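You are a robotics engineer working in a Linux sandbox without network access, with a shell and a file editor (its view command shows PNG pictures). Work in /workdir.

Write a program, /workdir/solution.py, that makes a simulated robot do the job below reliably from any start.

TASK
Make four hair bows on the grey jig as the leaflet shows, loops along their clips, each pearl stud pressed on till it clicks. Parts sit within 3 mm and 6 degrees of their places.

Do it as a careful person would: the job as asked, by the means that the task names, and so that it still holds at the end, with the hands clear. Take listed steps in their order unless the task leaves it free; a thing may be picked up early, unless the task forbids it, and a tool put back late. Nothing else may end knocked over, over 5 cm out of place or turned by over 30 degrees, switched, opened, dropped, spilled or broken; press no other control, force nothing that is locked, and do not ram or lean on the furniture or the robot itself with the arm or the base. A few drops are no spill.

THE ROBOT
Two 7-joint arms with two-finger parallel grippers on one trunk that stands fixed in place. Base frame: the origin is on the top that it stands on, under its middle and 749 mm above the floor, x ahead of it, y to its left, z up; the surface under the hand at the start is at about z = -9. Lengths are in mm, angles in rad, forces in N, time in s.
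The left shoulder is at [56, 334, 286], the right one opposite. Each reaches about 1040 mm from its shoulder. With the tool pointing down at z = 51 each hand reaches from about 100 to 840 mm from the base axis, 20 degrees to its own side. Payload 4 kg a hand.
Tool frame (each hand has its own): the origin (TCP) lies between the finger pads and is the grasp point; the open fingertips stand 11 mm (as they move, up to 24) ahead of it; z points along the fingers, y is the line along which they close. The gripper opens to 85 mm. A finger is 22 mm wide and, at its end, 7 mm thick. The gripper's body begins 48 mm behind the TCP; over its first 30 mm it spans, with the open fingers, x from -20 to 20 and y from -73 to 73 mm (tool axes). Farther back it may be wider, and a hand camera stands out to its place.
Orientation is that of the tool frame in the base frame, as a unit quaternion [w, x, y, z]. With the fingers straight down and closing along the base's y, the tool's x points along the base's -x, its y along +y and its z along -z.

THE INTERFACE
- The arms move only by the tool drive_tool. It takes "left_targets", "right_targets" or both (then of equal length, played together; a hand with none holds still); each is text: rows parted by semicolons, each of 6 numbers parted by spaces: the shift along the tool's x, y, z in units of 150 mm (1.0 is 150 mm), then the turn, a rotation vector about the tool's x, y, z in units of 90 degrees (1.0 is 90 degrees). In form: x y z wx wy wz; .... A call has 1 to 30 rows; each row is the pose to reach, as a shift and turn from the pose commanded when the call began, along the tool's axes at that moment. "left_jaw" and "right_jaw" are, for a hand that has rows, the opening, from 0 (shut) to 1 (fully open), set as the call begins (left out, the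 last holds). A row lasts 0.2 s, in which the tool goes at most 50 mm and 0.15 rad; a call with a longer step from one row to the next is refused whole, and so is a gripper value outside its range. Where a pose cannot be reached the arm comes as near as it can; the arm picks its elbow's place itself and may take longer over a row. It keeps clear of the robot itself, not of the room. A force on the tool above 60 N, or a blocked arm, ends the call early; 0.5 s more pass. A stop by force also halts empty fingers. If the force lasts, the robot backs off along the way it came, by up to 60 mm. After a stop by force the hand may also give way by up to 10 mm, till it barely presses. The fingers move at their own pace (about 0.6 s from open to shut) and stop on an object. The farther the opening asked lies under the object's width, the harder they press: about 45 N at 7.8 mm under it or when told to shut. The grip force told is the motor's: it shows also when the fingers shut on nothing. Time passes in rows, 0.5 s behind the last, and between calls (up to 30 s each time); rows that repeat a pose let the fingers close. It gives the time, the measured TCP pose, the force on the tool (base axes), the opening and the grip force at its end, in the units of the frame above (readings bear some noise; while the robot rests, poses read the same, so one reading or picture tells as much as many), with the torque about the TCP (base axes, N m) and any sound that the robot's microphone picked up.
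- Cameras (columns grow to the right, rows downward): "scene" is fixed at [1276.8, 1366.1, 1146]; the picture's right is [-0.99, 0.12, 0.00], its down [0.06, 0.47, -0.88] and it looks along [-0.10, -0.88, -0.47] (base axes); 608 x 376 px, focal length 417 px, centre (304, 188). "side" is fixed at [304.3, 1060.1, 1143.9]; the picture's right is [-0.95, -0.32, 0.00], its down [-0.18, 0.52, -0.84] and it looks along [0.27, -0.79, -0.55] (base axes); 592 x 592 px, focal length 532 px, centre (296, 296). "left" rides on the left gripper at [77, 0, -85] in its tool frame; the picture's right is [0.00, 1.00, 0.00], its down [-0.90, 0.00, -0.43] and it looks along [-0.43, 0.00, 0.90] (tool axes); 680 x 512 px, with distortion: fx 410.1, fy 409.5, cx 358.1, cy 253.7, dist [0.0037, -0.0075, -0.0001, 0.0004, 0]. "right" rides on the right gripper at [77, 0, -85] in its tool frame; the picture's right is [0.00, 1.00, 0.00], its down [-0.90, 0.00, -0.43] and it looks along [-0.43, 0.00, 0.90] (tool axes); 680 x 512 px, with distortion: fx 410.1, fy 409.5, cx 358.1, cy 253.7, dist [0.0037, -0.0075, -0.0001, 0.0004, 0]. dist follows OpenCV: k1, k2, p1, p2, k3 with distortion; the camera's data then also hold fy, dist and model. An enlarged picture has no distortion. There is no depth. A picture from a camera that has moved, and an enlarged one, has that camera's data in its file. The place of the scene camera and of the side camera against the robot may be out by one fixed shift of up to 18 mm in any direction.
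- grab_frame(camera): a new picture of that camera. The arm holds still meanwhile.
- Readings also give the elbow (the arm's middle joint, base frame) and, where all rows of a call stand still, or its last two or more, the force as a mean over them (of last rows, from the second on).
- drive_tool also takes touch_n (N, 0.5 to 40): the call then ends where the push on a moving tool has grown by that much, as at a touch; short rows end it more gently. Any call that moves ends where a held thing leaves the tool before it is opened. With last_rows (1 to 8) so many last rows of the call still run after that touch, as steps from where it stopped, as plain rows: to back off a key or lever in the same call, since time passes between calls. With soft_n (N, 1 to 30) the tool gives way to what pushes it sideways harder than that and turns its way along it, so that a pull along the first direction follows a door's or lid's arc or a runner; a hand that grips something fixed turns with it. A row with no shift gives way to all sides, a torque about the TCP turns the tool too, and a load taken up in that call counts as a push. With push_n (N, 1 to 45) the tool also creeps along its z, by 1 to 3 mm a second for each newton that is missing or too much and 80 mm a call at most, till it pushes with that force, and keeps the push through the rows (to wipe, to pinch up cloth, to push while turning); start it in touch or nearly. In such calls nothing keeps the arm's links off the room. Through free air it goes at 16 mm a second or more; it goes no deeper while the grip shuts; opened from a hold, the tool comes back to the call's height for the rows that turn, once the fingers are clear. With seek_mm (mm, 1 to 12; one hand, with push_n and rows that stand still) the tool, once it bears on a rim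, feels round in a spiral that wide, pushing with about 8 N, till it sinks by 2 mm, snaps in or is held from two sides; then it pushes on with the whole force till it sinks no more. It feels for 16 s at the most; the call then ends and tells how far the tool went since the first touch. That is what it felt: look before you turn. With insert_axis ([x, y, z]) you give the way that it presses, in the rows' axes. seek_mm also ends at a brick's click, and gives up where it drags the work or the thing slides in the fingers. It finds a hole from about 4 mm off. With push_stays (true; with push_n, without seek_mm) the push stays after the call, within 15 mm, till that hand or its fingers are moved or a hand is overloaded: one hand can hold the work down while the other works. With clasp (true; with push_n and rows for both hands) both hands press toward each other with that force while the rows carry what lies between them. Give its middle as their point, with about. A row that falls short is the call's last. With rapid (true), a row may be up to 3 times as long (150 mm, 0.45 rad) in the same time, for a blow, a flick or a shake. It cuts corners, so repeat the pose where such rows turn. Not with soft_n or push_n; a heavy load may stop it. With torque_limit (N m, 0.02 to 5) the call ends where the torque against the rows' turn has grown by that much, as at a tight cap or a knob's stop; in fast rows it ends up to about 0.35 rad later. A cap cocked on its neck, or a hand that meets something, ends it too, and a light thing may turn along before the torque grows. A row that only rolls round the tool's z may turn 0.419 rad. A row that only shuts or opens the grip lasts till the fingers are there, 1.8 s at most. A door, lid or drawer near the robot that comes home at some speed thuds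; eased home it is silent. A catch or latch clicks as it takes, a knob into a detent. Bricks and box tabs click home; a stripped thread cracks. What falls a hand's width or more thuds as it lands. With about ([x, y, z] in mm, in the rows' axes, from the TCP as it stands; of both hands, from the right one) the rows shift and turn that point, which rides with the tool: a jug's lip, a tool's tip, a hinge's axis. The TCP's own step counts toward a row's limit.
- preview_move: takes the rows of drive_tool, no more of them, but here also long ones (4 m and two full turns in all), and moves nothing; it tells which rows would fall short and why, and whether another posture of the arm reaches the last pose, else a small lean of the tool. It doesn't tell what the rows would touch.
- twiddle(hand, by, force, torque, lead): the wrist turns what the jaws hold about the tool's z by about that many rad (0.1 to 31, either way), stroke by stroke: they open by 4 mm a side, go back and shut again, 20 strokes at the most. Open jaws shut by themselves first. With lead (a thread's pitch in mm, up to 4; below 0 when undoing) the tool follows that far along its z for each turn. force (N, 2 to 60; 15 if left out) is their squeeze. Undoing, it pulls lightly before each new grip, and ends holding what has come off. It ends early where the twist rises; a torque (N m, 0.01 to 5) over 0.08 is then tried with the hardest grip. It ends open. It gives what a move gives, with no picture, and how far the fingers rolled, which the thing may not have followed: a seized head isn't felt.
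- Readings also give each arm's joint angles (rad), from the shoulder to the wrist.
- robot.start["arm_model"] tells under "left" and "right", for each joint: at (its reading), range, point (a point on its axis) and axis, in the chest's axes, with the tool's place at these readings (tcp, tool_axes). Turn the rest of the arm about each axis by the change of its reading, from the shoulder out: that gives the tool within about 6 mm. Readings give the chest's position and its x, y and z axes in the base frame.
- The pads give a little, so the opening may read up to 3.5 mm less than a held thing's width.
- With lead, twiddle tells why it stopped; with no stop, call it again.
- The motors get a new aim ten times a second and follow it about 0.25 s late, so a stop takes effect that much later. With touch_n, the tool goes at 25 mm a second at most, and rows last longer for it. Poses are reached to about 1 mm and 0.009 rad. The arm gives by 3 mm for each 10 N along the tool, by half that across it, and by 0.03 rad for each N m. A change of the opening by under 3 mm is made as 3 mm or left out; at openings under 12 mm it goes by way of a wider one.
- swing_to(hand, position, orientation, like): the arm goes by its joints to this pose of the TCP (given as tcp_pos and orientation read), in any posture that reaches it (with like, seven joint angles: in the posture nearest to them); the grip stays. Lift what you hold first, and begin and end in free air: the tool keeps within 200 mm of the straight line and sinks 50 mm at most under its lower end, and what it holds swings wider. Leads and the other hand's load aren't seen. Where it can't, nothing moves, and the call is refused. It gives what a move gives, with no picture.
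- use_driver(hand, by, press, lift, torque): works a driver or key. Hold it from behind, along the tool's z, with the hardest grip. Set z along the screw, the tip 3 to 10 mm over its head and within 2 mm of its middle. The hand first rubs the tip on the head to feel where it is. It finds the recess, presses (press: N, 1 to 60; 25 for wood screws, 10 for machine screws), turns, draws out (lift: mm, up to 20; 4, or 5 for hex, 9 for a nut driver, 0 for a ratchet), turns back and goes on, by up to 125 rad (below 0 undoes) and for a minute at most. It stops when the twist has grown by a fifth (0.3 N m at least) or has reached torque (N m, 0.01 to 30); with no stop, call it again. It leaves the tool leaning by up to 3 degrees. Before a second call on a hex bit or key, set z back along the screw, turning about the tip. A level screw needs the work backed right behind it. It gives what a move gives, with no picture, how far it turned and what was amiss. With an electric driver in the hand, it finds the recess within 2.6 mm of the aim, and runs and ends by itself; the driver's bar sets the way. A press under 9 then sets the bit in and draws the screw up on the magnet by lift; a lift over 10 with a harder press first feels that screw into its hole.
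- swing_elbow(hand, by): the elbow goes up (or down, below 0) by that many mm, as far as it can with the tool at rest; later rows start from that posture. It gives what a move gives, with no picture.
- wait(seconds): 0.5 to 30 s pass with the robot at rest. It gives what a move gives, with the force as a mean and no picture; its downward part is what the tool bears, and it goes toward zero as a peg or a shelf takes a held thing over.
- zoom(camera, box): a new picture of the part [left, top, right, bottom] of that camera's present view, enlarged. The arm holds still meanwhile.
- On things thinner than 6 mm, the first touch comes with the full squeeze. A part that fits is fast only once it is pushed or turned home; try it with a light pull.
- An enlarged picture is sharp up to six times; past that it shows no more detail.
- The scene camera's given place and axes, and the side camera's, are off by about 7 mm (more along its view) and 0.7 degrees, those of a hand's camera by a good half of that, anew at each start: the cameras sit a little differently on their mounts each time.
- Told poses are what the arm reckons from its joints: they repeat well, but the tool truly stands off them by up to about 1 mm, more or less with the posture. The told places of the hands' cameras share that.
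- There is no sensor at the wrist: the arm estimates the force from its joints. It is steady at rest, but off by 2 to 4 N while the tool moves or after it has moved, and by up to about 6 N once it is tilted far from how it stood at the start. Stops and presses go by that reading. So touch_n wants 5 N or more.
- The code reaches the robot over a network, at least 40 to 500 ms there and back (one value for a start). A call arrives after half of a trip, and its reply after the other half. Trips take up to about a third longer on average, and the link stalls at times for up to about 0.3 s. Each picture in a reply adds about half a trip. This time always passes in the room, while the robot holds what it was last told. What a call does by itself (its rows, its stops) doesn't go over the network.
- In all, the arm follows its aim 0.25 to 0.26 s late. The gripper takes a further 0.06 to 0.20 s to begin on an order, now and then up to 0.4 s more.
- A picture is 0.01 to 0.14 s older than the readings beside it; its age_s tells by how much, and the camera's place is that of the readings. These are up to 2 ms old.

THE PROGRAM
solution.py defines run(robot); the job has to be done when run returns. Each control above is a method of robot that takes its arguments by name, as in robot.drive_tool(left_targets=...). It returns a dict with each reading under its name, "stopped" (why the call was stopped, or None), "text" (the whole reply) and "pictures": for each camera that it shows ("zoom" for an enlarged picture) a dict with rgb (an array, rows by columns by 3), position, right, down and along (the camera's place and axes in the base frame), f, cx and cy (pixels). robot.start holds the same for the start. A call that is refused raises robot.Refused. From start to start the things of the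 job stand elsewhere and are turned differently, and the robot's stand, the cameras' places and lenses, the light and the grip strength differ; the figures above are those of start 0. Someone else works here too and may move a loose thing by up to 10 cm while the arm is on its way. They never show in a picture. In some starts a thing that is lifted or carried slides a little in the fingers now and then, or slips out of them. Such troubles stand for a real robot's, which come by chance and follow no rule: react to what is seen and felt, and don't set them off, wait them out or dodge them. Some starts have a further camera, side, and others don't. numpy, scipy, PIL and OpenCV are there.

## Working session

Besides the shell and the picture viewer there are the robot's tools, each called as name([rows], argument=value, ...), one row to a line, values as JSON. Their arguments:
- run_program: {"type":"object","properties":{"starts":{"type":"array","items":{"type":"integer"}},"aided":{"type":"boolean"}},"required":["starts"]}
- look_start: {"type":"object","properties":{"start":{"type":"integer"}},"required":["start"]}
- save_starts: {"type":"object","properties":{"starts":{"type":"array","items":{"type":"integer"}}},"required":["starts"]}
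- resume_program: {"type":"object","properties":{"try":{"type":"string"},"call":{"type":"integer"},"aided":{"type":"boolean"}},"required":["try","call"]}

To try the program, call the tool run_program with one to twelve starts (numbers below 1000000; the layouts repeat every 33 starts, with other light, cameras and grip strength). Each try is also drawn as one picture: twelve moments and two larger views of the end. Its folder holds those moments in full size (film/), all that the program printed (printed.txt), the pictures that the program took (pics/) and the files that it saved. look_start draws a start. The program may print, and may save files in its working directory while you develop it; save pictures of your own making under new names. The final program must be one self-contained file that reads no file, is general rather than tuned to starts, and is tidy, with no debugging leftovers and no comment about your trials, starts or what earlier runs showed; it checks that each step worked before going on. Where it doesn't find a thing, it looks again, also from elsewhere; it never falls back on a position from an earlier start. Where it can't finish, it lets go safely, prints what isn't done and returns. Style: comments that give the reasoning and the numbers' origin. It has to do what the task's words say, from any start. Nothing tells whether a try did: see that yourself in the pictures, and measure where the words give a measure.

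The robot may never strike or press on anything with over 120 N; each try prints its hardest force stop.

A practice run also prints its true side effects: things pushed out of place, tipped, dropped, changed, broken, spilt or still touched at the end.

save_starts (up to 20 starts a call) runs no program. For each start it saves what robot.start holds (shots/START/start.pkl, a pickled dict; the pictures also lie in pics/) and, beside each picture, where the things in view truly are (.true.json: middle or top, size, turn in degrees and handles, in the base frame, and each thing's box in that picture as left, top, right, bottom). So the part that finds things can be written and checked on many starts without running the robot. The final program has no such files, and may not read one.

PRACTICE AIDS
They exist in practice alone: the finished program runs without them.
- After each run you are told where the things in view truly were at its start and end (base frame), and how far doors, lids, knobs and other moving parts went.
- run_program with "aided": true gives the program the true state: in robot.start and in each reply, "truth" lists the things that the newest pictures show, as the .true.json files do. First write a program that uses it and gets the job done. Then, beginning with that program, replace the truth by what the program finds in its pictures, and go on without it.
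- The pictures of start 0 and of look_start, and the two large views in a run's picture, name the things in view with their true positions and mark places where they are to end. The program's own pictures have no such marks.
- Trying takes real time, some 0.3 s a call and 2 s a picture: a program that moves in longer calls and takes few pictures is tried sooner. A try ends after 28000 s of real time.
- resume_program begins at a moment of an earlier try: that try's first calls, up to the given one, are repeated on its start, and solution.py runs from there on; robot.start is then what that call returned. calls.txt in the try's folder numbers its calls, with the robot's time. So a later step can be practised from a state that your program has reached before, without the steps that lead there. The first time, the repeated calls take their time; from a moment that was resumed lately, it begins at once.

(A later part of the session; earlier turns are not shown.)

```bash
cd /workdir && ls && wc -l src/* && cat mk.sh && cat src/a_geom.py src/b_shape.py src/c_things.py
```

```text
c1.py
c2.py
c3.py
cal0.py
collect.py
dev.py
devhook.py
dims.py
dims2.py
ed.py
ik0.py
leaf0.py
lib0.py
meas.py
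mk.sh
mont.py
old
pics
plan.py
runs
shots
show.py
solution.py
src
start0
summ.py
t1.py
t2.py
t3.py
tmp
x1.py
  114 src/a_geom.py
  102 src/b_shape.py
  105 src/c_things.py
  272 src/d_view.py
  149 src/e_arm.py
  126 src/f_pilot.py
  276 src/g_scout.py
  123 src/h_plan.py
  284 src/i_maker.py
 1551 total
#!/bin/bash
# mk.sh [extra files]: development build; mk.sh final: clean build
cd /workdir
if [ "$1" = final ]; then cat src/*.py | grep -v 'print("DBG\|# DBG$' | sed -e :a -e '/^\n*$/{$d;N;ba' -e '}' > solution.py; else cat src/*.py "$@" devhook.py > solution.py; fi
python3 -c "import solution" && wc -l solution.py
"""Makes four hair bows on the jig, in the order of the leaflet.

Every thing on the bench has a small solid model. Its edges are fitted to
enlarged pictures of the hand cameras, which are first calibrated on the jig.
Each part is measured where it lies, again in the fingers, and once more on the
jig. Lengths are in mm, angles in rad, and a pose is a 4 x 4 matrix.
"""
import contextlib
import itertools
from dataclasses import dataclass, replace
from functools import cached_property

import cv2
import numpy as np
from scipy.optimize import linear_sum_assignment
from scipy.spatial import ConvexHull
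from scipy.spatial.transform import Rotation

# ----------------------------------------------------------------------------
# Geometry
# ----------------------------------------------------------------------------

DEG = np.pi / 180
UP = np.array([0.0, 0.0, 1.0])


class Trouble(Exception):
    """A step did not work. The text says what was seen or felt."""


def frame(shift=(0, 0, 0), turn=(0, 0, 0)):
    """The pose with this origin and this rotation vector."""
    pose = np.eye(4)
    pose[:3, :3] = cv2.Rodrigues(np.array(turn, float))[0]
    pose[:3, 3] = shift
    return pose


def inverse(pose):
    return np.linalg.inv(pose)


def apply(pose, points):
    return np.asarray(points, float) @ pose[:3, :3].T + pose[:3, 3]


def origin(pose):
    return pose[:3, 3]


def turn_of(pose):
    return Rotation.from_matrix(pose[:3, :3]).as_rotvec()


def moved(pose, shift=(0, 0, 0), turn=(0, 0, 0)):
    """The pose shifted, and turned about its own origin, in the base's axes."""
    result = frame(turn=turn) @ pose
    result[:3, 3] = origin(pose) + shift
    return result


def difference(goal, pose):
    """The shift and the turn (six numbers) with which moved() takes pose to goal."""
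    return np.r_[origin(goal) - origin(pose), turn_of(goal[:3, :3] @ pose[:3, :3].T)]


def line_to(goal, pose, stride):
    """Poses on the straight way to goal, at most stride and 0.1 rad apart."""
    way = difference(goal, pose)
    count = int(max(length(way[:3]) / stride, length(way[3:]) / 0.1)) + 1
    return [moved(pose, way[:3] * k / count, way[3:] * k / count) for k in range(1, count + 1)]


def length(vectors):
    return np.linalg.norm(vectors, axis=-1)


def unit(vectors):
    return vectors / np.maximum(length(vectors), 1e-9)[..., None]


def wrap(angle, period=2 * np.pi):
    return (angle + period / 2) % period - period / 2


def bearing(vector):
    return np.arctan2(vector[1], vector[0])


def towards(angle):
    return np.array([np.cos(angle), np.sin(angle), 0.0])


def turn_between(a, b):
    """The shortest turn that takes the direction a to the direction b."""
    axis = np.cross(a, b)
    return unit(axis) * np.arctan2(length(axis), a @ b)


def tilt_of(pose):
    return np.arccos(np.clip(pose[2, 2], -1, 1))


def tool_pose(place, heading, lean=(0, 0, 0)):
    """The fingers point down and the camera looks along heading; then the tool leans."""
    down = frame(turn=heading * UP) @ np.diag([-1.0, 1.0, -1.0, 1.0])
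    return moved(down, place, lean)


def heading_and_lean(tool):
    lean = turn_between(-UP, tool[:3, 2])
    return bearing(-moved(tool, turn=-lean)[:3, 0]), lean


# ----------------------------------------------------------------------------
# Solid models
# ----------------------------------------------------------------------------

def oblong(x, y, z):
    return np.array([(x, y, z), (-x, y, z), (-x, -y, z), (x, -y, z)], float)


def block(x, y, bottom, top):
    return np.r_[oblong(x, y, bottom), oblong(x, y, top)]


def ring(radius, z, count=40):
    angles = np.arange(count) * 2 * np.pi / count
    return np.c_[radius * np.cos(angles), radius * np.sin(angles), np.full(count, z)]


def lathe(*profile, count=40):
    """The corners of a round solid, from (radius, height) pairs."""
    return np.concatenate([ring(radius, z, count) for radius, z in profile])


def faces_of(solid):
    """The planes (n, d) round a convex solid: n . x + d is below zero inside."""
    return np.unique(ConvexHull(solid).equations.round(5), axis=0)


def surface_of(solid, spacing):
    """Points all over a convex solid, about spacing apart."""
    points = [solid]
    for a, b, c in solid[ConvexHull(solid).simplices]:
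        u, v = np.meshgrid(*(np.linspace(0, 1, int(2 * length(end - a) / spacing) + 2) for end in (b, c)))
        points.append((a + u[..., None] * (b - a) + v[..., None] * (c - a))[u + v <= 1])
    points = np.concatenate(points)
    return points[np.unique(np.floor(points / [spacing, spacing, 1.0]), axis=0, return_index=True)[1]]


def hidden(points, eye, solids, skin=0.0):
    """Which points have one of the convex solids, less its skin, between them and the eye."""
    result = np.zeros(len(points), bool)
    for faces in solids:
        start = points @ faces[:, :3].T + faces[:, 3] + skin
        rate = faces[:, :3] @ eye + faces[:, 3] + skin - start
        crossing = -start / np.where(rate == 0, 1e-9, rate)
        enters = np.where(rate < 0, crossing, 0).max(axis=1, initial=0)
        leaves = np.where(rate >= 0, crossing, 1).min(axis=1, initial=1)
        result |= enters < leaves
    return result


class Shape:
    """Convex solids and outlines drawn on them, with points spaced along all their edges.

    An outline shows from the side where it runs anticlockwise. vague tells for each
    solid and outline how far its edges may seem to lie from where they are.
    """

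    def __init__(self, solids, outlines=(), spacing=1.0, vague=0.0):
        self.recipe = solids, outlines, spacing, vague
        self.corners = np.concatenate(solids)
        self.middle = (self.corners.min(axis=0) + self.corners.max(axis=0)) / 2
        self.radius = length(self.corners - self.middle).max()
        self.surface = np.concatenate([surface_of(solid, 2 * spacing) for solid in solids])
        self.solids = [faces_of(solid) for solid in solids]
        lines = []
        for piece, solid in enumerate(solids):
            hull = ConvexHull(solid)
            for face, k in itertools.product(range(len(hull.simplices)), range(3)):
                other = hull.neighbors[face, k]
                normals = hull.equations[[face, other], :3]
                if face < other and normals[0] @ normals[1] < 0.9999:
                    ends = solid[np.delete(hull.simplices[face], k)]
                    # Facets that meet at under 25 degrees stand for a round surface.
                    lines.append((*ends, normals, normals[0] @ normals[1] < 0.9, piece))
        for piece, outline in enumerate(outlines, len(solids)):
            normal = unit(np.cross(outline[1] - outline[0], outline[2] - outline[1]))
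            for a, b in zip(outline, np.roll(outline, 1, axis=0)):
                lines.append((a, b, np.array([normal, normal]), True, piece))
        samples = []
        for a, b, *rest in lines:
            count = max(1, round(length(b - a) / spacing))
            step = (b - a) / count
            samples += [(a + (k + 0.5) * step, step, *rest) for k in range(count)]
        self.points, self.steps, self.normals, self.sharp, self.piece = map(np.array, zip(*samples))
        self.vague = np.broadcast_to(vague, len(solids) + len(outlines))[self.piece]

    def narrowed(self, share):
        """The same shape, squashed to a share of its size along y."""
        solids, outlines, *rest = self.recipe
        return Shape(*([piece * (1, share, 1) for piece in pieces] for pieces in (solids, outlines)), *rest)

    def seen_from(self, eye):
        """The numbers of the points that show as an edge from eye (in the shape's axes)."""
        facing = np.einsum("nij,nj->ni", self.normals, eye - self.points) > 0
        shown = np.flatnonzero((facing[:, 0] != facing[:, 1]) | (self.sharp & facing[:, 0]))
        return shown[~hidden(self.points[shown], eye, self.solids, skin=0.1)]

    def solids_at(self, pose):
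        back = inverse(pose)
        return [faces @ back for faces in self.solids]


# ----------------------------------------------------------------------------
# The things of the job. Sizes are measured from enlarged pictures of them.
# ----------------------------------------------------------------------------

SIDES = np.array([(1, 1, 0), (1, -1, 0), (-1, -1, 0), (-1, 1, 0)])
NESTS = SIDES * [58, 38, 0]            # from the middle of the jig's upper face
DOTS = SIDES * [109, 38, 0] + UP / 2   # the coloured dot beside each nest
JIG_HEIGHT = 16.0
NEST_HEIGHT = 5.0
BOARD_FLOOR = 8.0
POST_HEIGHT = 41.0
SHEET = frame(5.3 * UP, (60 * DEG, 0, 0))   # the leaflet's sheet on its stand
DRAWING = SHEET @ frame((126.1, 63.8, 0)) @ np.diag([0.572, 0.572, 0, 1])  # its view from above


def jig_shape():
    """A plate with four nests. Each has four walls with a chamfer on the inside."""
    section = [(0, 0), (0, 3.5), (1.4, NEST_HEIGHT), (4.1, NEST_HEIGHT), (4.1, 0)]
    side = np.array([(x, 7.5 + out, z) for x in (-25.55, 25.55) for out, z in section])
    end = np.array([(25.55 + out, y, z) for y in (-11.6, 11.6) for out, z in section])
    walls = [wall * [s, s, 1] + nest for nest in NESTS for wall in (side, end) for s in (1, -1)]
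    return Shape([block(119.6, 79.7, 0.5 - JIG_HEIGHT, -0.5), *walls],
                 [ring(6, 0, 24) + dot for dot in DOTS], spacing=2.5)


def board_shape():
    rims = [apply(frame(turn=k * 90 * DEG * UP), block(125, 2.5, 0, 12) + (0, 122.5, 0)) for k in range(4)]
    return Shape([block(123, 123, 1, BOARD_FLOOR), *rims], spacing=2.5, vague=0.9)


def leaflet_shape():
    """The sheet, and all the room behind it that its struts and foot take."""
    sheet = apply(SHEET, oblong(210, 150, 0) + (0, 150, 0))
    return Shape([np.r_[sheet, block(210, 1, 0, 5) + (0, 192, 0)]],
                 [apply(DRAWING, oblong(120, 80, 0))], spacing=5.0)


def post_solid():
    return lathe((2.25, 12), (2.25, 39.5), (2.08, 40), (1.15, POST_HEIGHT), count=24)


def clip_shape():
    """The steel body mirrors the room in its rounded edges, so they are vague. The post is not."""
    slot = apply(frame((0, -6.7, 6), (90 * DEG, 0, 0)), oblong(18, 1.85, 0))
    return Shape([post_solid(), block(24.6, 6.7, 1, 12.5)], [slot, slot * [-1, -1, 1]], vague=(0, 0.9, 0.9, 0.9))


def loop_shape(end, half_width, half_height):
    """A hub with a hole, and two wings that widen towards their round ends."""
    angles = np.linspace(0.1, 1.47, 8)
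    x = np.r_[np.linspace(5, end - 5.2, 6, endpoint=False), end - 5.2 + 5.2 * np.sin(angles)]
    inward = (end - x) / (end - 5)
    y = half_width - (half_width - 6) * inward ** 1.7
    z = (half_height - (half_height - 4.7) * inward ** 3) * np.r_[np.ones(6), np.cos(angles)]
    wing = np.concatenate([np.c_[x, a * y, 5.1 + b * z] for a in (1, -1) for b in (1, -1)])
    return Shape([lathe((7.5, 0), (7.5, 10.4)), wing, wing * [-1, 1, 1]], [ring(2.75, 10.4, 24)],
                 vague=(0, 0.5, 0.5, 0))


def stud_shape():
    angles = np.arange(0, 81, 10) * DEG
    pearl = lathe(*zip(6.55 * np.cos(angles), 9.8 + 6.55 * np.sin(angles)), count=32)
    return Shape([lathe((8, 0), (8, 9.6), (6.5, 10.6)), pearl])


@dataclass(eq=False)
class Kind:
    """A sort of thing. The z axis of a part is the post's, and its origin is at its bottom."""
    name: str
    shape: Shape
    period: float = np.pi   # the turn about z after which it looks the same; 0 if it is round
    width: float = 0.0      # of what is gripped: the post, the hub or the stud's cup
    grip: tuple = ()        # the fingertips stay over the first height and pinch at the second
    seat: float = 0.0       # its height over the nest's floor in a finished bow
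    tumbles: tuple = ()     # turns about x that leave it lying on another face


@dataclass(eq=False)
class Thing:
    kind: Kind
    pose: np.ndarray
    colour: np.ndarray = None
    mounted: bool = False
    tries: int = 0

    @property
    def middle(self):
        return apply(self.pose, self.kind.shape.middle)

    @property
    def solids(self):
        return self.kind.shape.solids_at(self.pose)


POST = Shape([post_solid()], spacing=0.5)
JIG = Kind("jig", jig_shape())
BOARD = Kind("board", board_shape(), np.pi / 2)
LEAFLET = Kind("leaflet", leaflet_shape(), 2 * np.pi)
CLIP = Kind("clip", clip_shape(), width=4.5, grip=(16, 31), tumbles=(90 * DEG,))
LARGE = Kind("large loop", loop_shape(40.7, 18.25, 5.4), width=15, grip=(1.8, 7), seat=12.7)
SMALL = Kind("small loop", loop_shape(27.6, 12.6, 5.0), width=15, grip=(1.8, 7), seat=23.1)
STUD = Kind("stud", stud_shape(), 0, width=16, grip=(1.8, 7), seat=33.5, tumbles=(90 * DEG,))
STEPS = (CLIP, LARGE, SMALL, STUD)   # steps 2 to 5 of the leaflet
```

```bash
cd /workdir && cat src/d_view.py src/e_arm.py
```

```text
# ----------------------------------------------------------------------------
# Seeing
# ----------------------------------------------------------------------------

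def camera_pose(picture):
    axes = np.c_[picture["right"], picture["down"], picture["along"]]
    return frame(picture["position"], turn_of(axes))


def gradient_products(image):
    """xx, xy and yy of the gradient (grey levels a pixel), as a mean over the colours."""
    gx = cv2.Scharr(image, cv2.CV_32F, 1, 0, scale=1 / 32)
    gy = cv2.Scharr(image, cv2.CV_32F, 0, 1, scale=1 / 32)
    return np.dstack([(a * b).mean(axis=2) for a, b in ((gx, gx), (gx, gy), (gy, gy))])


def steepness(products, nx, ny):
    """The gradient along (nx, ny). One that points over 30 degrees off counts as none."""
    xx, xy, yy = np.moveaxis(products, -1, 0)
    along = xx * nx * nx + 2 * xy * nx * ny + yy * ny * ny
    return np.sqrt(np.maximum(along - 3 * (xx + yy - along), 0))


def sample(image, pixels):
    return cv2.remap(image, pixels.astype(np.float32), None, cv2.INTER_LINEAR,
                     borderMode=cv2.BORDER_REPLICATE)


@dataclass
class Edges:
    """Edge points of a model, and where a picture shows them."""
    index: np.ndarray    # their numbers in the shape
    points: np.ndarray   # their places
    across: np.ndarray   # directions square to the edge and to the line of sight
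    offset: np.ndarray   # how far along these the picture's edge lies
    clarity: np.ndarray  # from 0 (no edge) to 1
    span: np.ndarray     # the length of edge that a point stands for, as seen
    width: np.ndarray    # how far off its edge was expected

    @property
    def weight(self):
        """For least squares. An edge much farther off than expected is some other thing's."""
        return np.sqrt(self.clarity * self.span) / self.width / (1 + (self.offset / (0.6 * self.width)) ** 2)

    def rates(self, centre):
        """How the points move across as they are shifted, and turned about centre."""
        return np.c_[self.across, np.cross(self.points - centre, self.across)]


class View:
    """An enlarged picture of a hand camera."""

    def __init__(self, picture, correction, cover):
        self.rgb = np.asarray(picture["rgb"])
        self.told = camera_pose(picture)
        self.correction = correction  # the arm's own array, so a later calibration counts too
        self.cover = cover            # solids known to be in the way: the fingers and their load
        self.unexplained = np.ones(self.rgb.shape[:2], np.float32)
        self.focal = picture["f"]
        self.centre = np.array([picture["cx"], picture["cy"]]) - 0.5  # told from a pixel's corner

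    @property
    def pose(self):
        return self.told @ self.correction

    @property
    def eye(self):
        return origin(self.pose)

    @cached_property
    def products(self):
        return gradient_products(cv2.GaussianBlur(self.rgb.astype(np.float32), (0, 0), 1.0))

    @cached_property
    def grain(self):
        """The gradient that noise makes; most of any picture is plain surface."""
        return 0.1 + float(np.percentile(self.products[::4, ::4, ::2].sum(axis=2), 35)) ** 0.5

    def project(self, points):
        local = apply(inverse(self.pose), points)
        return self.centre + self.focal * local[..., :2] / np.maximum(local[..., 2:], 1)

    def at_height(self, pixels, z):
        slopes = (np.asarray(pixels, float) - self.centre) / self.focal
        rays = np.insert(slopes, 2, 1, axis=-1) @ self.pose[:3, :3].T
        return self.eye + rays * ((z - self.eye[2]) / np.minimum(rays[..., 2], -0.2))[..., None]

    def shows(self, points):
        pixels = self.project(points)
        inside = ((pixels > 3) & (pixels < np.array(self.rgb.shape[1::-1]) - 4)).all(axis=-1)
        return inside & ~hidden(points, self.eye, self.cover)

    def pixel_size(self, point):
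        return (point - self.eye) @ self.pose[:3, 2] / self.focal

    def colour(self, points):
        return np.median(sample(self.rgb, self.project(points)[None])[0], axis=0)

    def visible(self, shape, pose):
        index = shape.seen_from(apply(inverse(pose), self.eye))
        return index[self.shows(apply(pose, shape.points[index]))]

    def match(self, shape, pose, index, width):
        """Looks to both sides of each edge point for a clear edge within about width."""
        points = apply(pose, shape.points[index])
        across = np.cross(shape.steps[index] @ pose[:3, :3].T, unit(points - self.eye))
        span, across = length(across), unit(across)
        pixel = self.pixel_size(points.mean(axis=0))
        width = np.maximum(max(width, pixel), shape.vague[index])
        step = 0.7 * pixel
        count = int(2.5 * width.max() / step) + 3
        offsets = np.arange(-count, count + 1) * step
        pixels = self.project(points[:, None] + offsets[:, None] * across[:, None])
        normal = unit(pixels[:, -1] - pixels[:, 0])
        profile = steepness(sample(self.products, pixels), normal[:, :1], normal[:, 1:])
        before, here, after = profile[:, :-2], profile[:, 1:-1], profile[:, 2:]
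        peaks = np.where((here > before) & (here >= after), np.maximum(here - 2 * self.grain, 0), 0)
        best = np.argmax(np.sqrt(peaks) * np.exp(-0.5 * (offsets[1:-1] / width[:, None]) ** 2), axis=1)
        before, here, after, peak = (a[np.arange(len(best)), best] for a in (before, here, after, peaks))
        between = 0.5 * (after - before) / np.maximum(2 * here - before - after, 1e-6)
        offset = offsets[1:-1][best] + step * np.clip(between, -0.5, 0.5)
        return Edges(index, points, across, offset, np.tanh(peak / (4 * self.grain)), span, width)

    def explain(self, thing):
        """Keeps the edges of a known thing, and the leaflet's print, out of later searches."""
        shape = thing.kind.shape
        if thing.kind is LEAFLET:
            pixels = self.project(apply(thing.pose, shape.corners)).clip(-9999, 9999)
            cv2.fillConvexPoly(self.unexplained, cv2.convexHull(pixels.astype(np.int32)), 0)
        index = self.visible(shape, thing.pose)
        ends = shape.points[index, None] + shape.steps[index, None] * [[-0.5], [0.5]]
        lines = self.project(apply(thing.pose, ends)).round().astype(np.int32)
        if len(lines):
            cv2.polylines(self.unexplained, list(lines), False, 0, 3)

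    def edge_maps(self, cell):
        """For each of eight directions, where an edge is within about cell / 2 pixels.

        Gives the maps and their scale. Soft shadows drop out with the mean nearby, and
        print and other clutter by their edges in the crossing direction.
        """
        scale = min(1.0, 3 / cell)
        image, unexplained = (cv2.resize(full, None, fx=scale, fy=scale, interpolation=cv2.INTER_AREA)
                              for full in (self.rgb.astype(np.float32), self.unexplained))
        products = gradient_products(cv2.GaussianBlur(image, (0, 0), 0.7))
        maps = []
        for angle in np.arange(8) * np.pi / 8:
            steep = steepness(products, float(np.cos(angle)), float(np.sin(angle)))
            sharp = np.maximum(steep - cv2.blur(steep, (9, 9)) - 2 * self.grain, 0)
            maps.append(cv2.dilate(np.tanh(sharp / 4) * unexplained, np.ones((int(cell * scale) | 1,) * 2)))
        return [cv2.blur(maps[k] - 0.4 * maps[k - 4], (3, 3)) for k in range(8)], scale

    def search(self, shape, poses, reach, step):
        """Shifts each pose all over its level, up to reach.

        Yields (score, pose) for the places where the picture has the shape's edges, the best first.
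        """
        maps, scale = self.edge_maps(step / self.pixel_size(origin(poses[0])))
        count = int(reach / step)
        camera = np.c_[np.eye(3, 2) * self.focal * scale, np.r_[(self.centre + 0.5) * scale - 0.5, 1]]
        camera = camera @ inverse(self.pose)[:3]
        strides = np.eye(3, 2) * step
        scores = np.zeros((len(poses), 2 * count + 1, 2 * count + 1), np.float32)
        for score, pose in zip(scores, poses):
            index = shape.seen_from(apply(inverse(pose), self.eye))
            points = apply(pose, shape.points[index])
            runs = self.project(points + shape.steps[index] @ pose[:3, :3].T) - self.project(points)
            ways = np.round(bearing(runs.T) * 8 / np.pi + 4).astype(int) % 8
            # 64 points stand for the shape; its rarer directions get more than their share.
            along = np.cumsum(length(runs) / np.sqrt(1 + np.bincount(ways, length(runs))[ways]))
            for k in np.searchsorted(along, np.linspace(0, along[-1], 64, endpoint=False)):
                # A point that moves in a plane crosses the picture by a homography.
                warp = camera @ np.r_[np.c_[strides, points[k] - count * strides.sum(axis=1)], [UP]]
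                score += cv2.warpPerspective(maps[ways[k]], warp, score.shape, flags=cv2.WARP_INVERSE_MAP) / 64
        best, which = scores.max(axis=0), scores.argmax(axis=0)
        while best.max() > 0:
            _, score, _, (i, j) = cv2.minMaxLoc(best)
            yield score, moved(poses[which[j, i]], strides @ (i - count, j - count))
            cv2.circle(best, (i, j), 5, 0, -1)


def matches(shape, pose, views, width):
    for view in views:
        index = view.visible(shape, pose)
        if len(index):
            yield view, view.match(shape, pose, index, width)


def least_squares(equations, expected, spread, axes=None):
    """Solves weighted (rates, offsets, weights) together with what is known beforehand."""
    prior = np.diag(1 / np.array(spread, float))
    if axes is not None:
        prior = prior @ np.kron(np.eye(2), axes.T)
    rows = [prior] + [rates * weight[:, None] for rates, _, weight in equations]
    sides = [prior @ expected] + [offset * weight for _, offset, weight in equations]
    return np.linalg.lstsq(np.concatenate(rows), np.concatenate(sides), rcond=None)[0]


def fit(shape, guess, views, spread, width, axes=None):
    """The pose near guess at which the shape's edges lie on those of the pictures.

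    spread tells how far the guess may be off in its three shifts and turns (in the given
    axes, or the base's). Edges are sought within width at first, and then ever closer.
    """
    pose = guess
    for near in np.geomspace(width, 0.25, 10):
        equations = [(edges.rates(origin(pose)), edges.offset, edges.weight / 2)
                     for _, edges in matches(shape, pose, views, near)]
        change = least_squares(equations, difference(guess, pose), spread, axes)
        pose = moved(pose, change[:3], change[3:])
    return pose


def agreement(shape, pose, views, piece=None):
    """The share of the shape's visible edges that the pictures bear out.

    A telling piece, such as the clip's post, can be made to count as much as the whole.
    """
    found, total = np.zeros(2), np.zeros(2)
    for _, edges in matches(shape, pose, views, 0.5):
        spans = np.array([edges.span, edges.span * (piece is None or shape.piece[edges.index] == piece)])
        found += spans @ (edges.clarity * np.exp(-(edges.offset / edges.width) ** 2))
        total += spans.sum(axis=1)
    return np.sqrt(np.prod(found / np.maximum(total, 8.0)))   # less edge than this, in mm, proves little


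def best_fit(shape, guesses, views, spread, width, axes=None, piece=None):
    """Fits from several guesses, as an edge may be taken for its neighbour. Gives (agreement, pose)."""
    poses = [fit(shape, guess, views, spread, width, axes) for guess in guesses]
    return max(((agreement(shape, pose, views, piece), pose) for pose in poses),
               key=lambda entry: entry[0], default=(0.0, None))


def triangulate(shape, poses, views, rises):
    """Seeks a part round the poses in the first view. The other view tells which rise it has."""
    guesses = []
    for _, pose in itertools.islice(views[0].search(shape, poses, 12, 1), 3):
        ray = apply(pose, shape.middle) - views[0].eye
        guesses += [moved(pose, ray * rise / ray[2]) for rise in rises]
    guesses.sort(key=lambda guess: -agreement(shape, guess, views, piece=0))
    return best_fit(shape, poses[:1] + guesses[:3], views, (4, 4, 4, 0.05, 0.05, 0.1), 1.5, piece=0)


def locate(part, views, rises):
    """(agreement, pose) of a part that lies about as thought, or else tipped by up to 50 degrees."""
    shape = part.kind.shape
    score, pose = triangulate(shape, [part.pose], views, rises)
    if score < 0.6:
        tips = [(a, b, 0) for a, b in itertools.product(range(-48, 49, 8), repeat=2) if np.hypot(a, b) <= 50]
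        tipped = triangulate(shape, [moved(part.pose, turn=np.radians(tip)) for tip in tips], views, rises)
        if tipped[0] > score + 0.1:   # among so many poses, one always fits a little better
            return tipped
    return score, pose


def calibrate(jig, views, correction):
    """Fits the camera's seat on its mount and its focal length (into correction), and the jig."""
    guess, errors = jig.pose, np.zeros(7)
    # The jig lies flat. The camera is said to be off by some 4 mm and 0.4 degrees.
    spread = [9, 9, 9, 0.002, 0.002, 0.1, 4, 4, 4, 0.01, 0.01, 0.01, 0.01]
    for near in np.geomspace(9, 0.25, 24):
        equations = []
        for view, edges in matches(JIG.shape, jig.pose, views, near):
            points, across = apply(inverse(view.pose), edges.points), edges.across @ view.pose[:3, :3]
            own = np.c_[across, np.cross(points, across), across[:, 2] * points[:, 2]]
            equations.append((np.c_[edges.rates(origin(jig.pose)), -own], edges.offset, edges.weight * near))
        change = least_squares(equations, np.r_[difference(guess, jig.pose), -errors], spread)
        jig.pose = moved(jig.pose, change[:3], change[3:6])
        errors += change[6:]
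        correction[:] = frame(errors[:3], errors[3:6]) @ np.diag([1, 1, 1 + errors[6], 1])


# ----------------------------------------------------------------------------
# The arm
# ----------------------------------------------------------------------------

OPEN = 85.0
PAD = 11.0   # half a finger's width


def fingertip(opening):
    """How far the tips stand ahead of the TCP: the fingers swing on links of 57 mm."""
    return 24.3 - 57.15 + np.sqrt(57.15 ** 2 - (opening / 2 - 5) ** 2)


def finger_boxes(opening):
    """Opposite corners of one finger's pad, bracket and knuckle, in the tool's axes."""
    y, z = opening / 2, fingertip(opening)
    return np.array([[(-PAD, y, z - 38), (PAD, y + 7.5, z)],
                     [(-7, y + 7, z - 40), (7, y + 13.5, z - 6)],
                     [(-19, y, z - 75), (19, y + 33, z - 39)]])


def hand_boxes(opening, margin):
    """Boxes round the hand, with margin beside the fingers and a larger one round the rest."""
    fingers = finger_boxes(opening) + [[(-margin, 0, 0), (margin, margin, 0)]]
    fingers[:, 0, 1] = -fingers[:, 1, 1]
    wide = 64 + opening / 8
    rest = np.array([[(-20, -wide, -100), (20, wide, fingertip(opening) - 62)],   # links
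                     [(-45, -45, -310), (45, 45, -95)],                           # wrist
                     [(-55, -20, -128), (99, 20, -85)],                           # plug and camera
                     [(35, -46, -170), (80, 46, -138)]])                          # the arm's own camera
    return np.r_[fingers, rest + np.array([[[-1], [1]]]) * (3 + 2 * margin)]


def box_corners(box):
    return np.array(list(itertools.product(*box.T)))


class Arm:
    """One arm with its hand and camera."""

    def __init__(self, robot, side):
        self.robot, self.side = robot, side
        self.sounds = []
        self.note(robot.start)
        self.jaw = self.opening
        model = robot.start["arm_model"][side]
        joints = np.r_[model["point"], [model["tcp"]]] + robot.start["chest position"]
        self.shoulder = np.r_[joints[0, :2], joints[1, 2]]
        self.links = length(np.diff(joints[1::2], axis=0))   # upper arm, forearm, hand
        self.mirror = np.sign(model["axis"][0][2])           # the arms' rolls count opposite ways
        self.limits = np.array(model["range"], float)
        self.limits[[3, 5], 0] = 0.35, 0.1   # a straight elbow or wrist steers badly
        picture = robot.start["pictures"][side]
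        self.mount = inverse(self.pose) @ camera_pose(picture)
        self.focal, self.centre = picture["f"], np.array([picture["cx"], picture["cy"]])
        self.size = np.array(np.shape(picture["rgb"])[1::-1])
        self.correction = np.eye(4)

    def note(self, reply, aim=None):
        """Takes the readings, and keeps track of the commanded pose from which rows count.

        That pose isn't told, and the joints follow it in steps of about 1 mm at the tool.
        So it is reckoned from the rows, and drawn only gently towards the readings.
        """
        turn = Rotation.from_quat(np.roll(reply[self.side + "_orientation"], -1))
        self.pose = self.aim = frame(reply[self.side + "_tcp_pos"], turn.as_rotvec())
        if aim is not None and not reply["stopped"] and "out of reach" not in reply["text"]:
            off = difference(self.pose, aim)
            if length(off[:3]) < 4:
                self.aim = moved(aim, off[:3] / 5, off[3:] / 5)
        self.joints = np.array(reply[self.side + "_joint angles"])
        self.opening = reply[self.side + "_opening"]
        self.force = np.array(reply[self.side + "_force"])
        self.sounds += [line for line in reply["text"].splitlines() if line.startswith("heard")]

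    def posture(self, tool):
        """The joint angles for a pose with the elbow straight up, and the places of the joints."""
        upper, fore, hand = self.links
        wrist = origin(tool) - hand * tool[:3, 2]
        out = wrist - self.shoulder
        bend = np.arccos(np.clip((out @ out - upper ** 2 - fore ** 2) / (2 * upper * fore), -1, 1))
        dip = np.arccos(unit(out)[2]) - np.arctan2(fore * np.sin(bend), upper + fore * np.cos(bend))
        forearm = Rotation.from_euler("ZY", [bearing(out), dip + bend]).as_matrix()
        roll, pitch, twist = Rotation.from_matrix(forearm.T @ tool[:3, :3]).as_euler("ZYZ")
        angles = np.array([bearing(out), dip, 0, bend, -roll, pitch, wrap(np.pi - twist)])
        angles[::2] *= self.mirror
        elbow = self.shoulder + upper * (np.sin(dip) * towards(bearing(out)) + np.cos(dip) * UP)
        return angles, np.array([self.shoulder, elbow, wrist])

    def rows(self, poses):
        steps = [inverse(self.aim) @ pose for pose in poses]
        numbers = [np.r_[origin(step) / 150, turn_of(step) / (90 * DEG)] for step in steps]
        return {self.side + "_targets": "; ".join(" ".join(f"{n:.5f}" for n in row) for row in numbers)}

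    def can_follow(self, poses):
        """Asks the robot, which also knows where it would meet itself."""
        picked = poses[::-(len(poses) // 30 + 1)][::-1]
        return "fall short" not in self.robot.preview_move(**self.rows(picked))["text"]

    def follow(self, poses, **options):
        """Drives through the poses, a row each. Gives why it stopped early, or None."""
        for first in range(0, len(poses), 30):
            batch = poses[first:first + 30]
            reply = self.robot.drive_tool(**self.rows(batch), **options)
            self.note(reply, None if "push_n" in options else batch[-1])
            if reply["stopped"]:
                return reply["stopped"]
        return None

    def swing(self, tool):
        """Goes to the pose by the joints, and ends with the elbow straight up."""
        quaternion = np.roll(Rotation.from_matrix(tool[:3, :3]).as_quat(), 1)
        self.note(self.robot.swing_to(hand=self.side, position=origin(tool).tolist(),
                                      orientation=quaternion.tolist(), like=self.posture(tool)[0].tolist()))

    def set_jaw(self, opening):
        """Four still rows outlast the fingers' delay (up to 0.6 s) and their stroke."""
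        if abs(opening - self.jaw) > 0.5:
            self.jaw = opening
            self.follow([self.aim] * 4, **{self.side + "_jaw": float(np.clip(opening / OPEN, 0, 1))})

    def feel(self, goal):
        """Goes straight and slowly to the goal, or to a touch of 7 N, clear of the reading's drift.

        A drift or a graze may stop it too, so it goes on for as long as it gets any farther.
        """
        for _ in range(5):
            before = origin(self.pose)
            stopped = self.follow(line_to(goal, self.aim, 3), touch_n=7)
            if stopped and "left the tool" in stopped:
                raise Trouble(stopped)
            if not stopped or length(origin(self.pose) - before) < 1:
                break
        return length(origin(goal) - origin(self.pose))

    def picture(self, point, radius):
        """An enlarged picture of all within radius of the point."""
        local = apply(inverse(self.pose @ self.mount @ self.correction), point)
        scale = self.focal / max(local[2], 1)
        half = np.clip(radius * scale, self.size[1] / 12, self.size / 2)   # sharp up to six times
        middle = np.clip(self.centre + scale * local[:2], half, self.size - half)
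        box = np.r_[middle - half, middle + half].round().astype(int).tolist()
        picture = self.robot.zoom(camera=self.side, box=box)["pictures"]["zoom"]
        self.pose = camera_pose(picture) @ inverse(self.mount)
        fingers = [faces_of(apply(self.pose, box_corners(box) * [1, side, 1]))
                   for box in finger_boxes(self.opening) + [[[-0.7], [0.7]]] for side in (1, -1)]
        return View(picture, self.correction, fingers)
```

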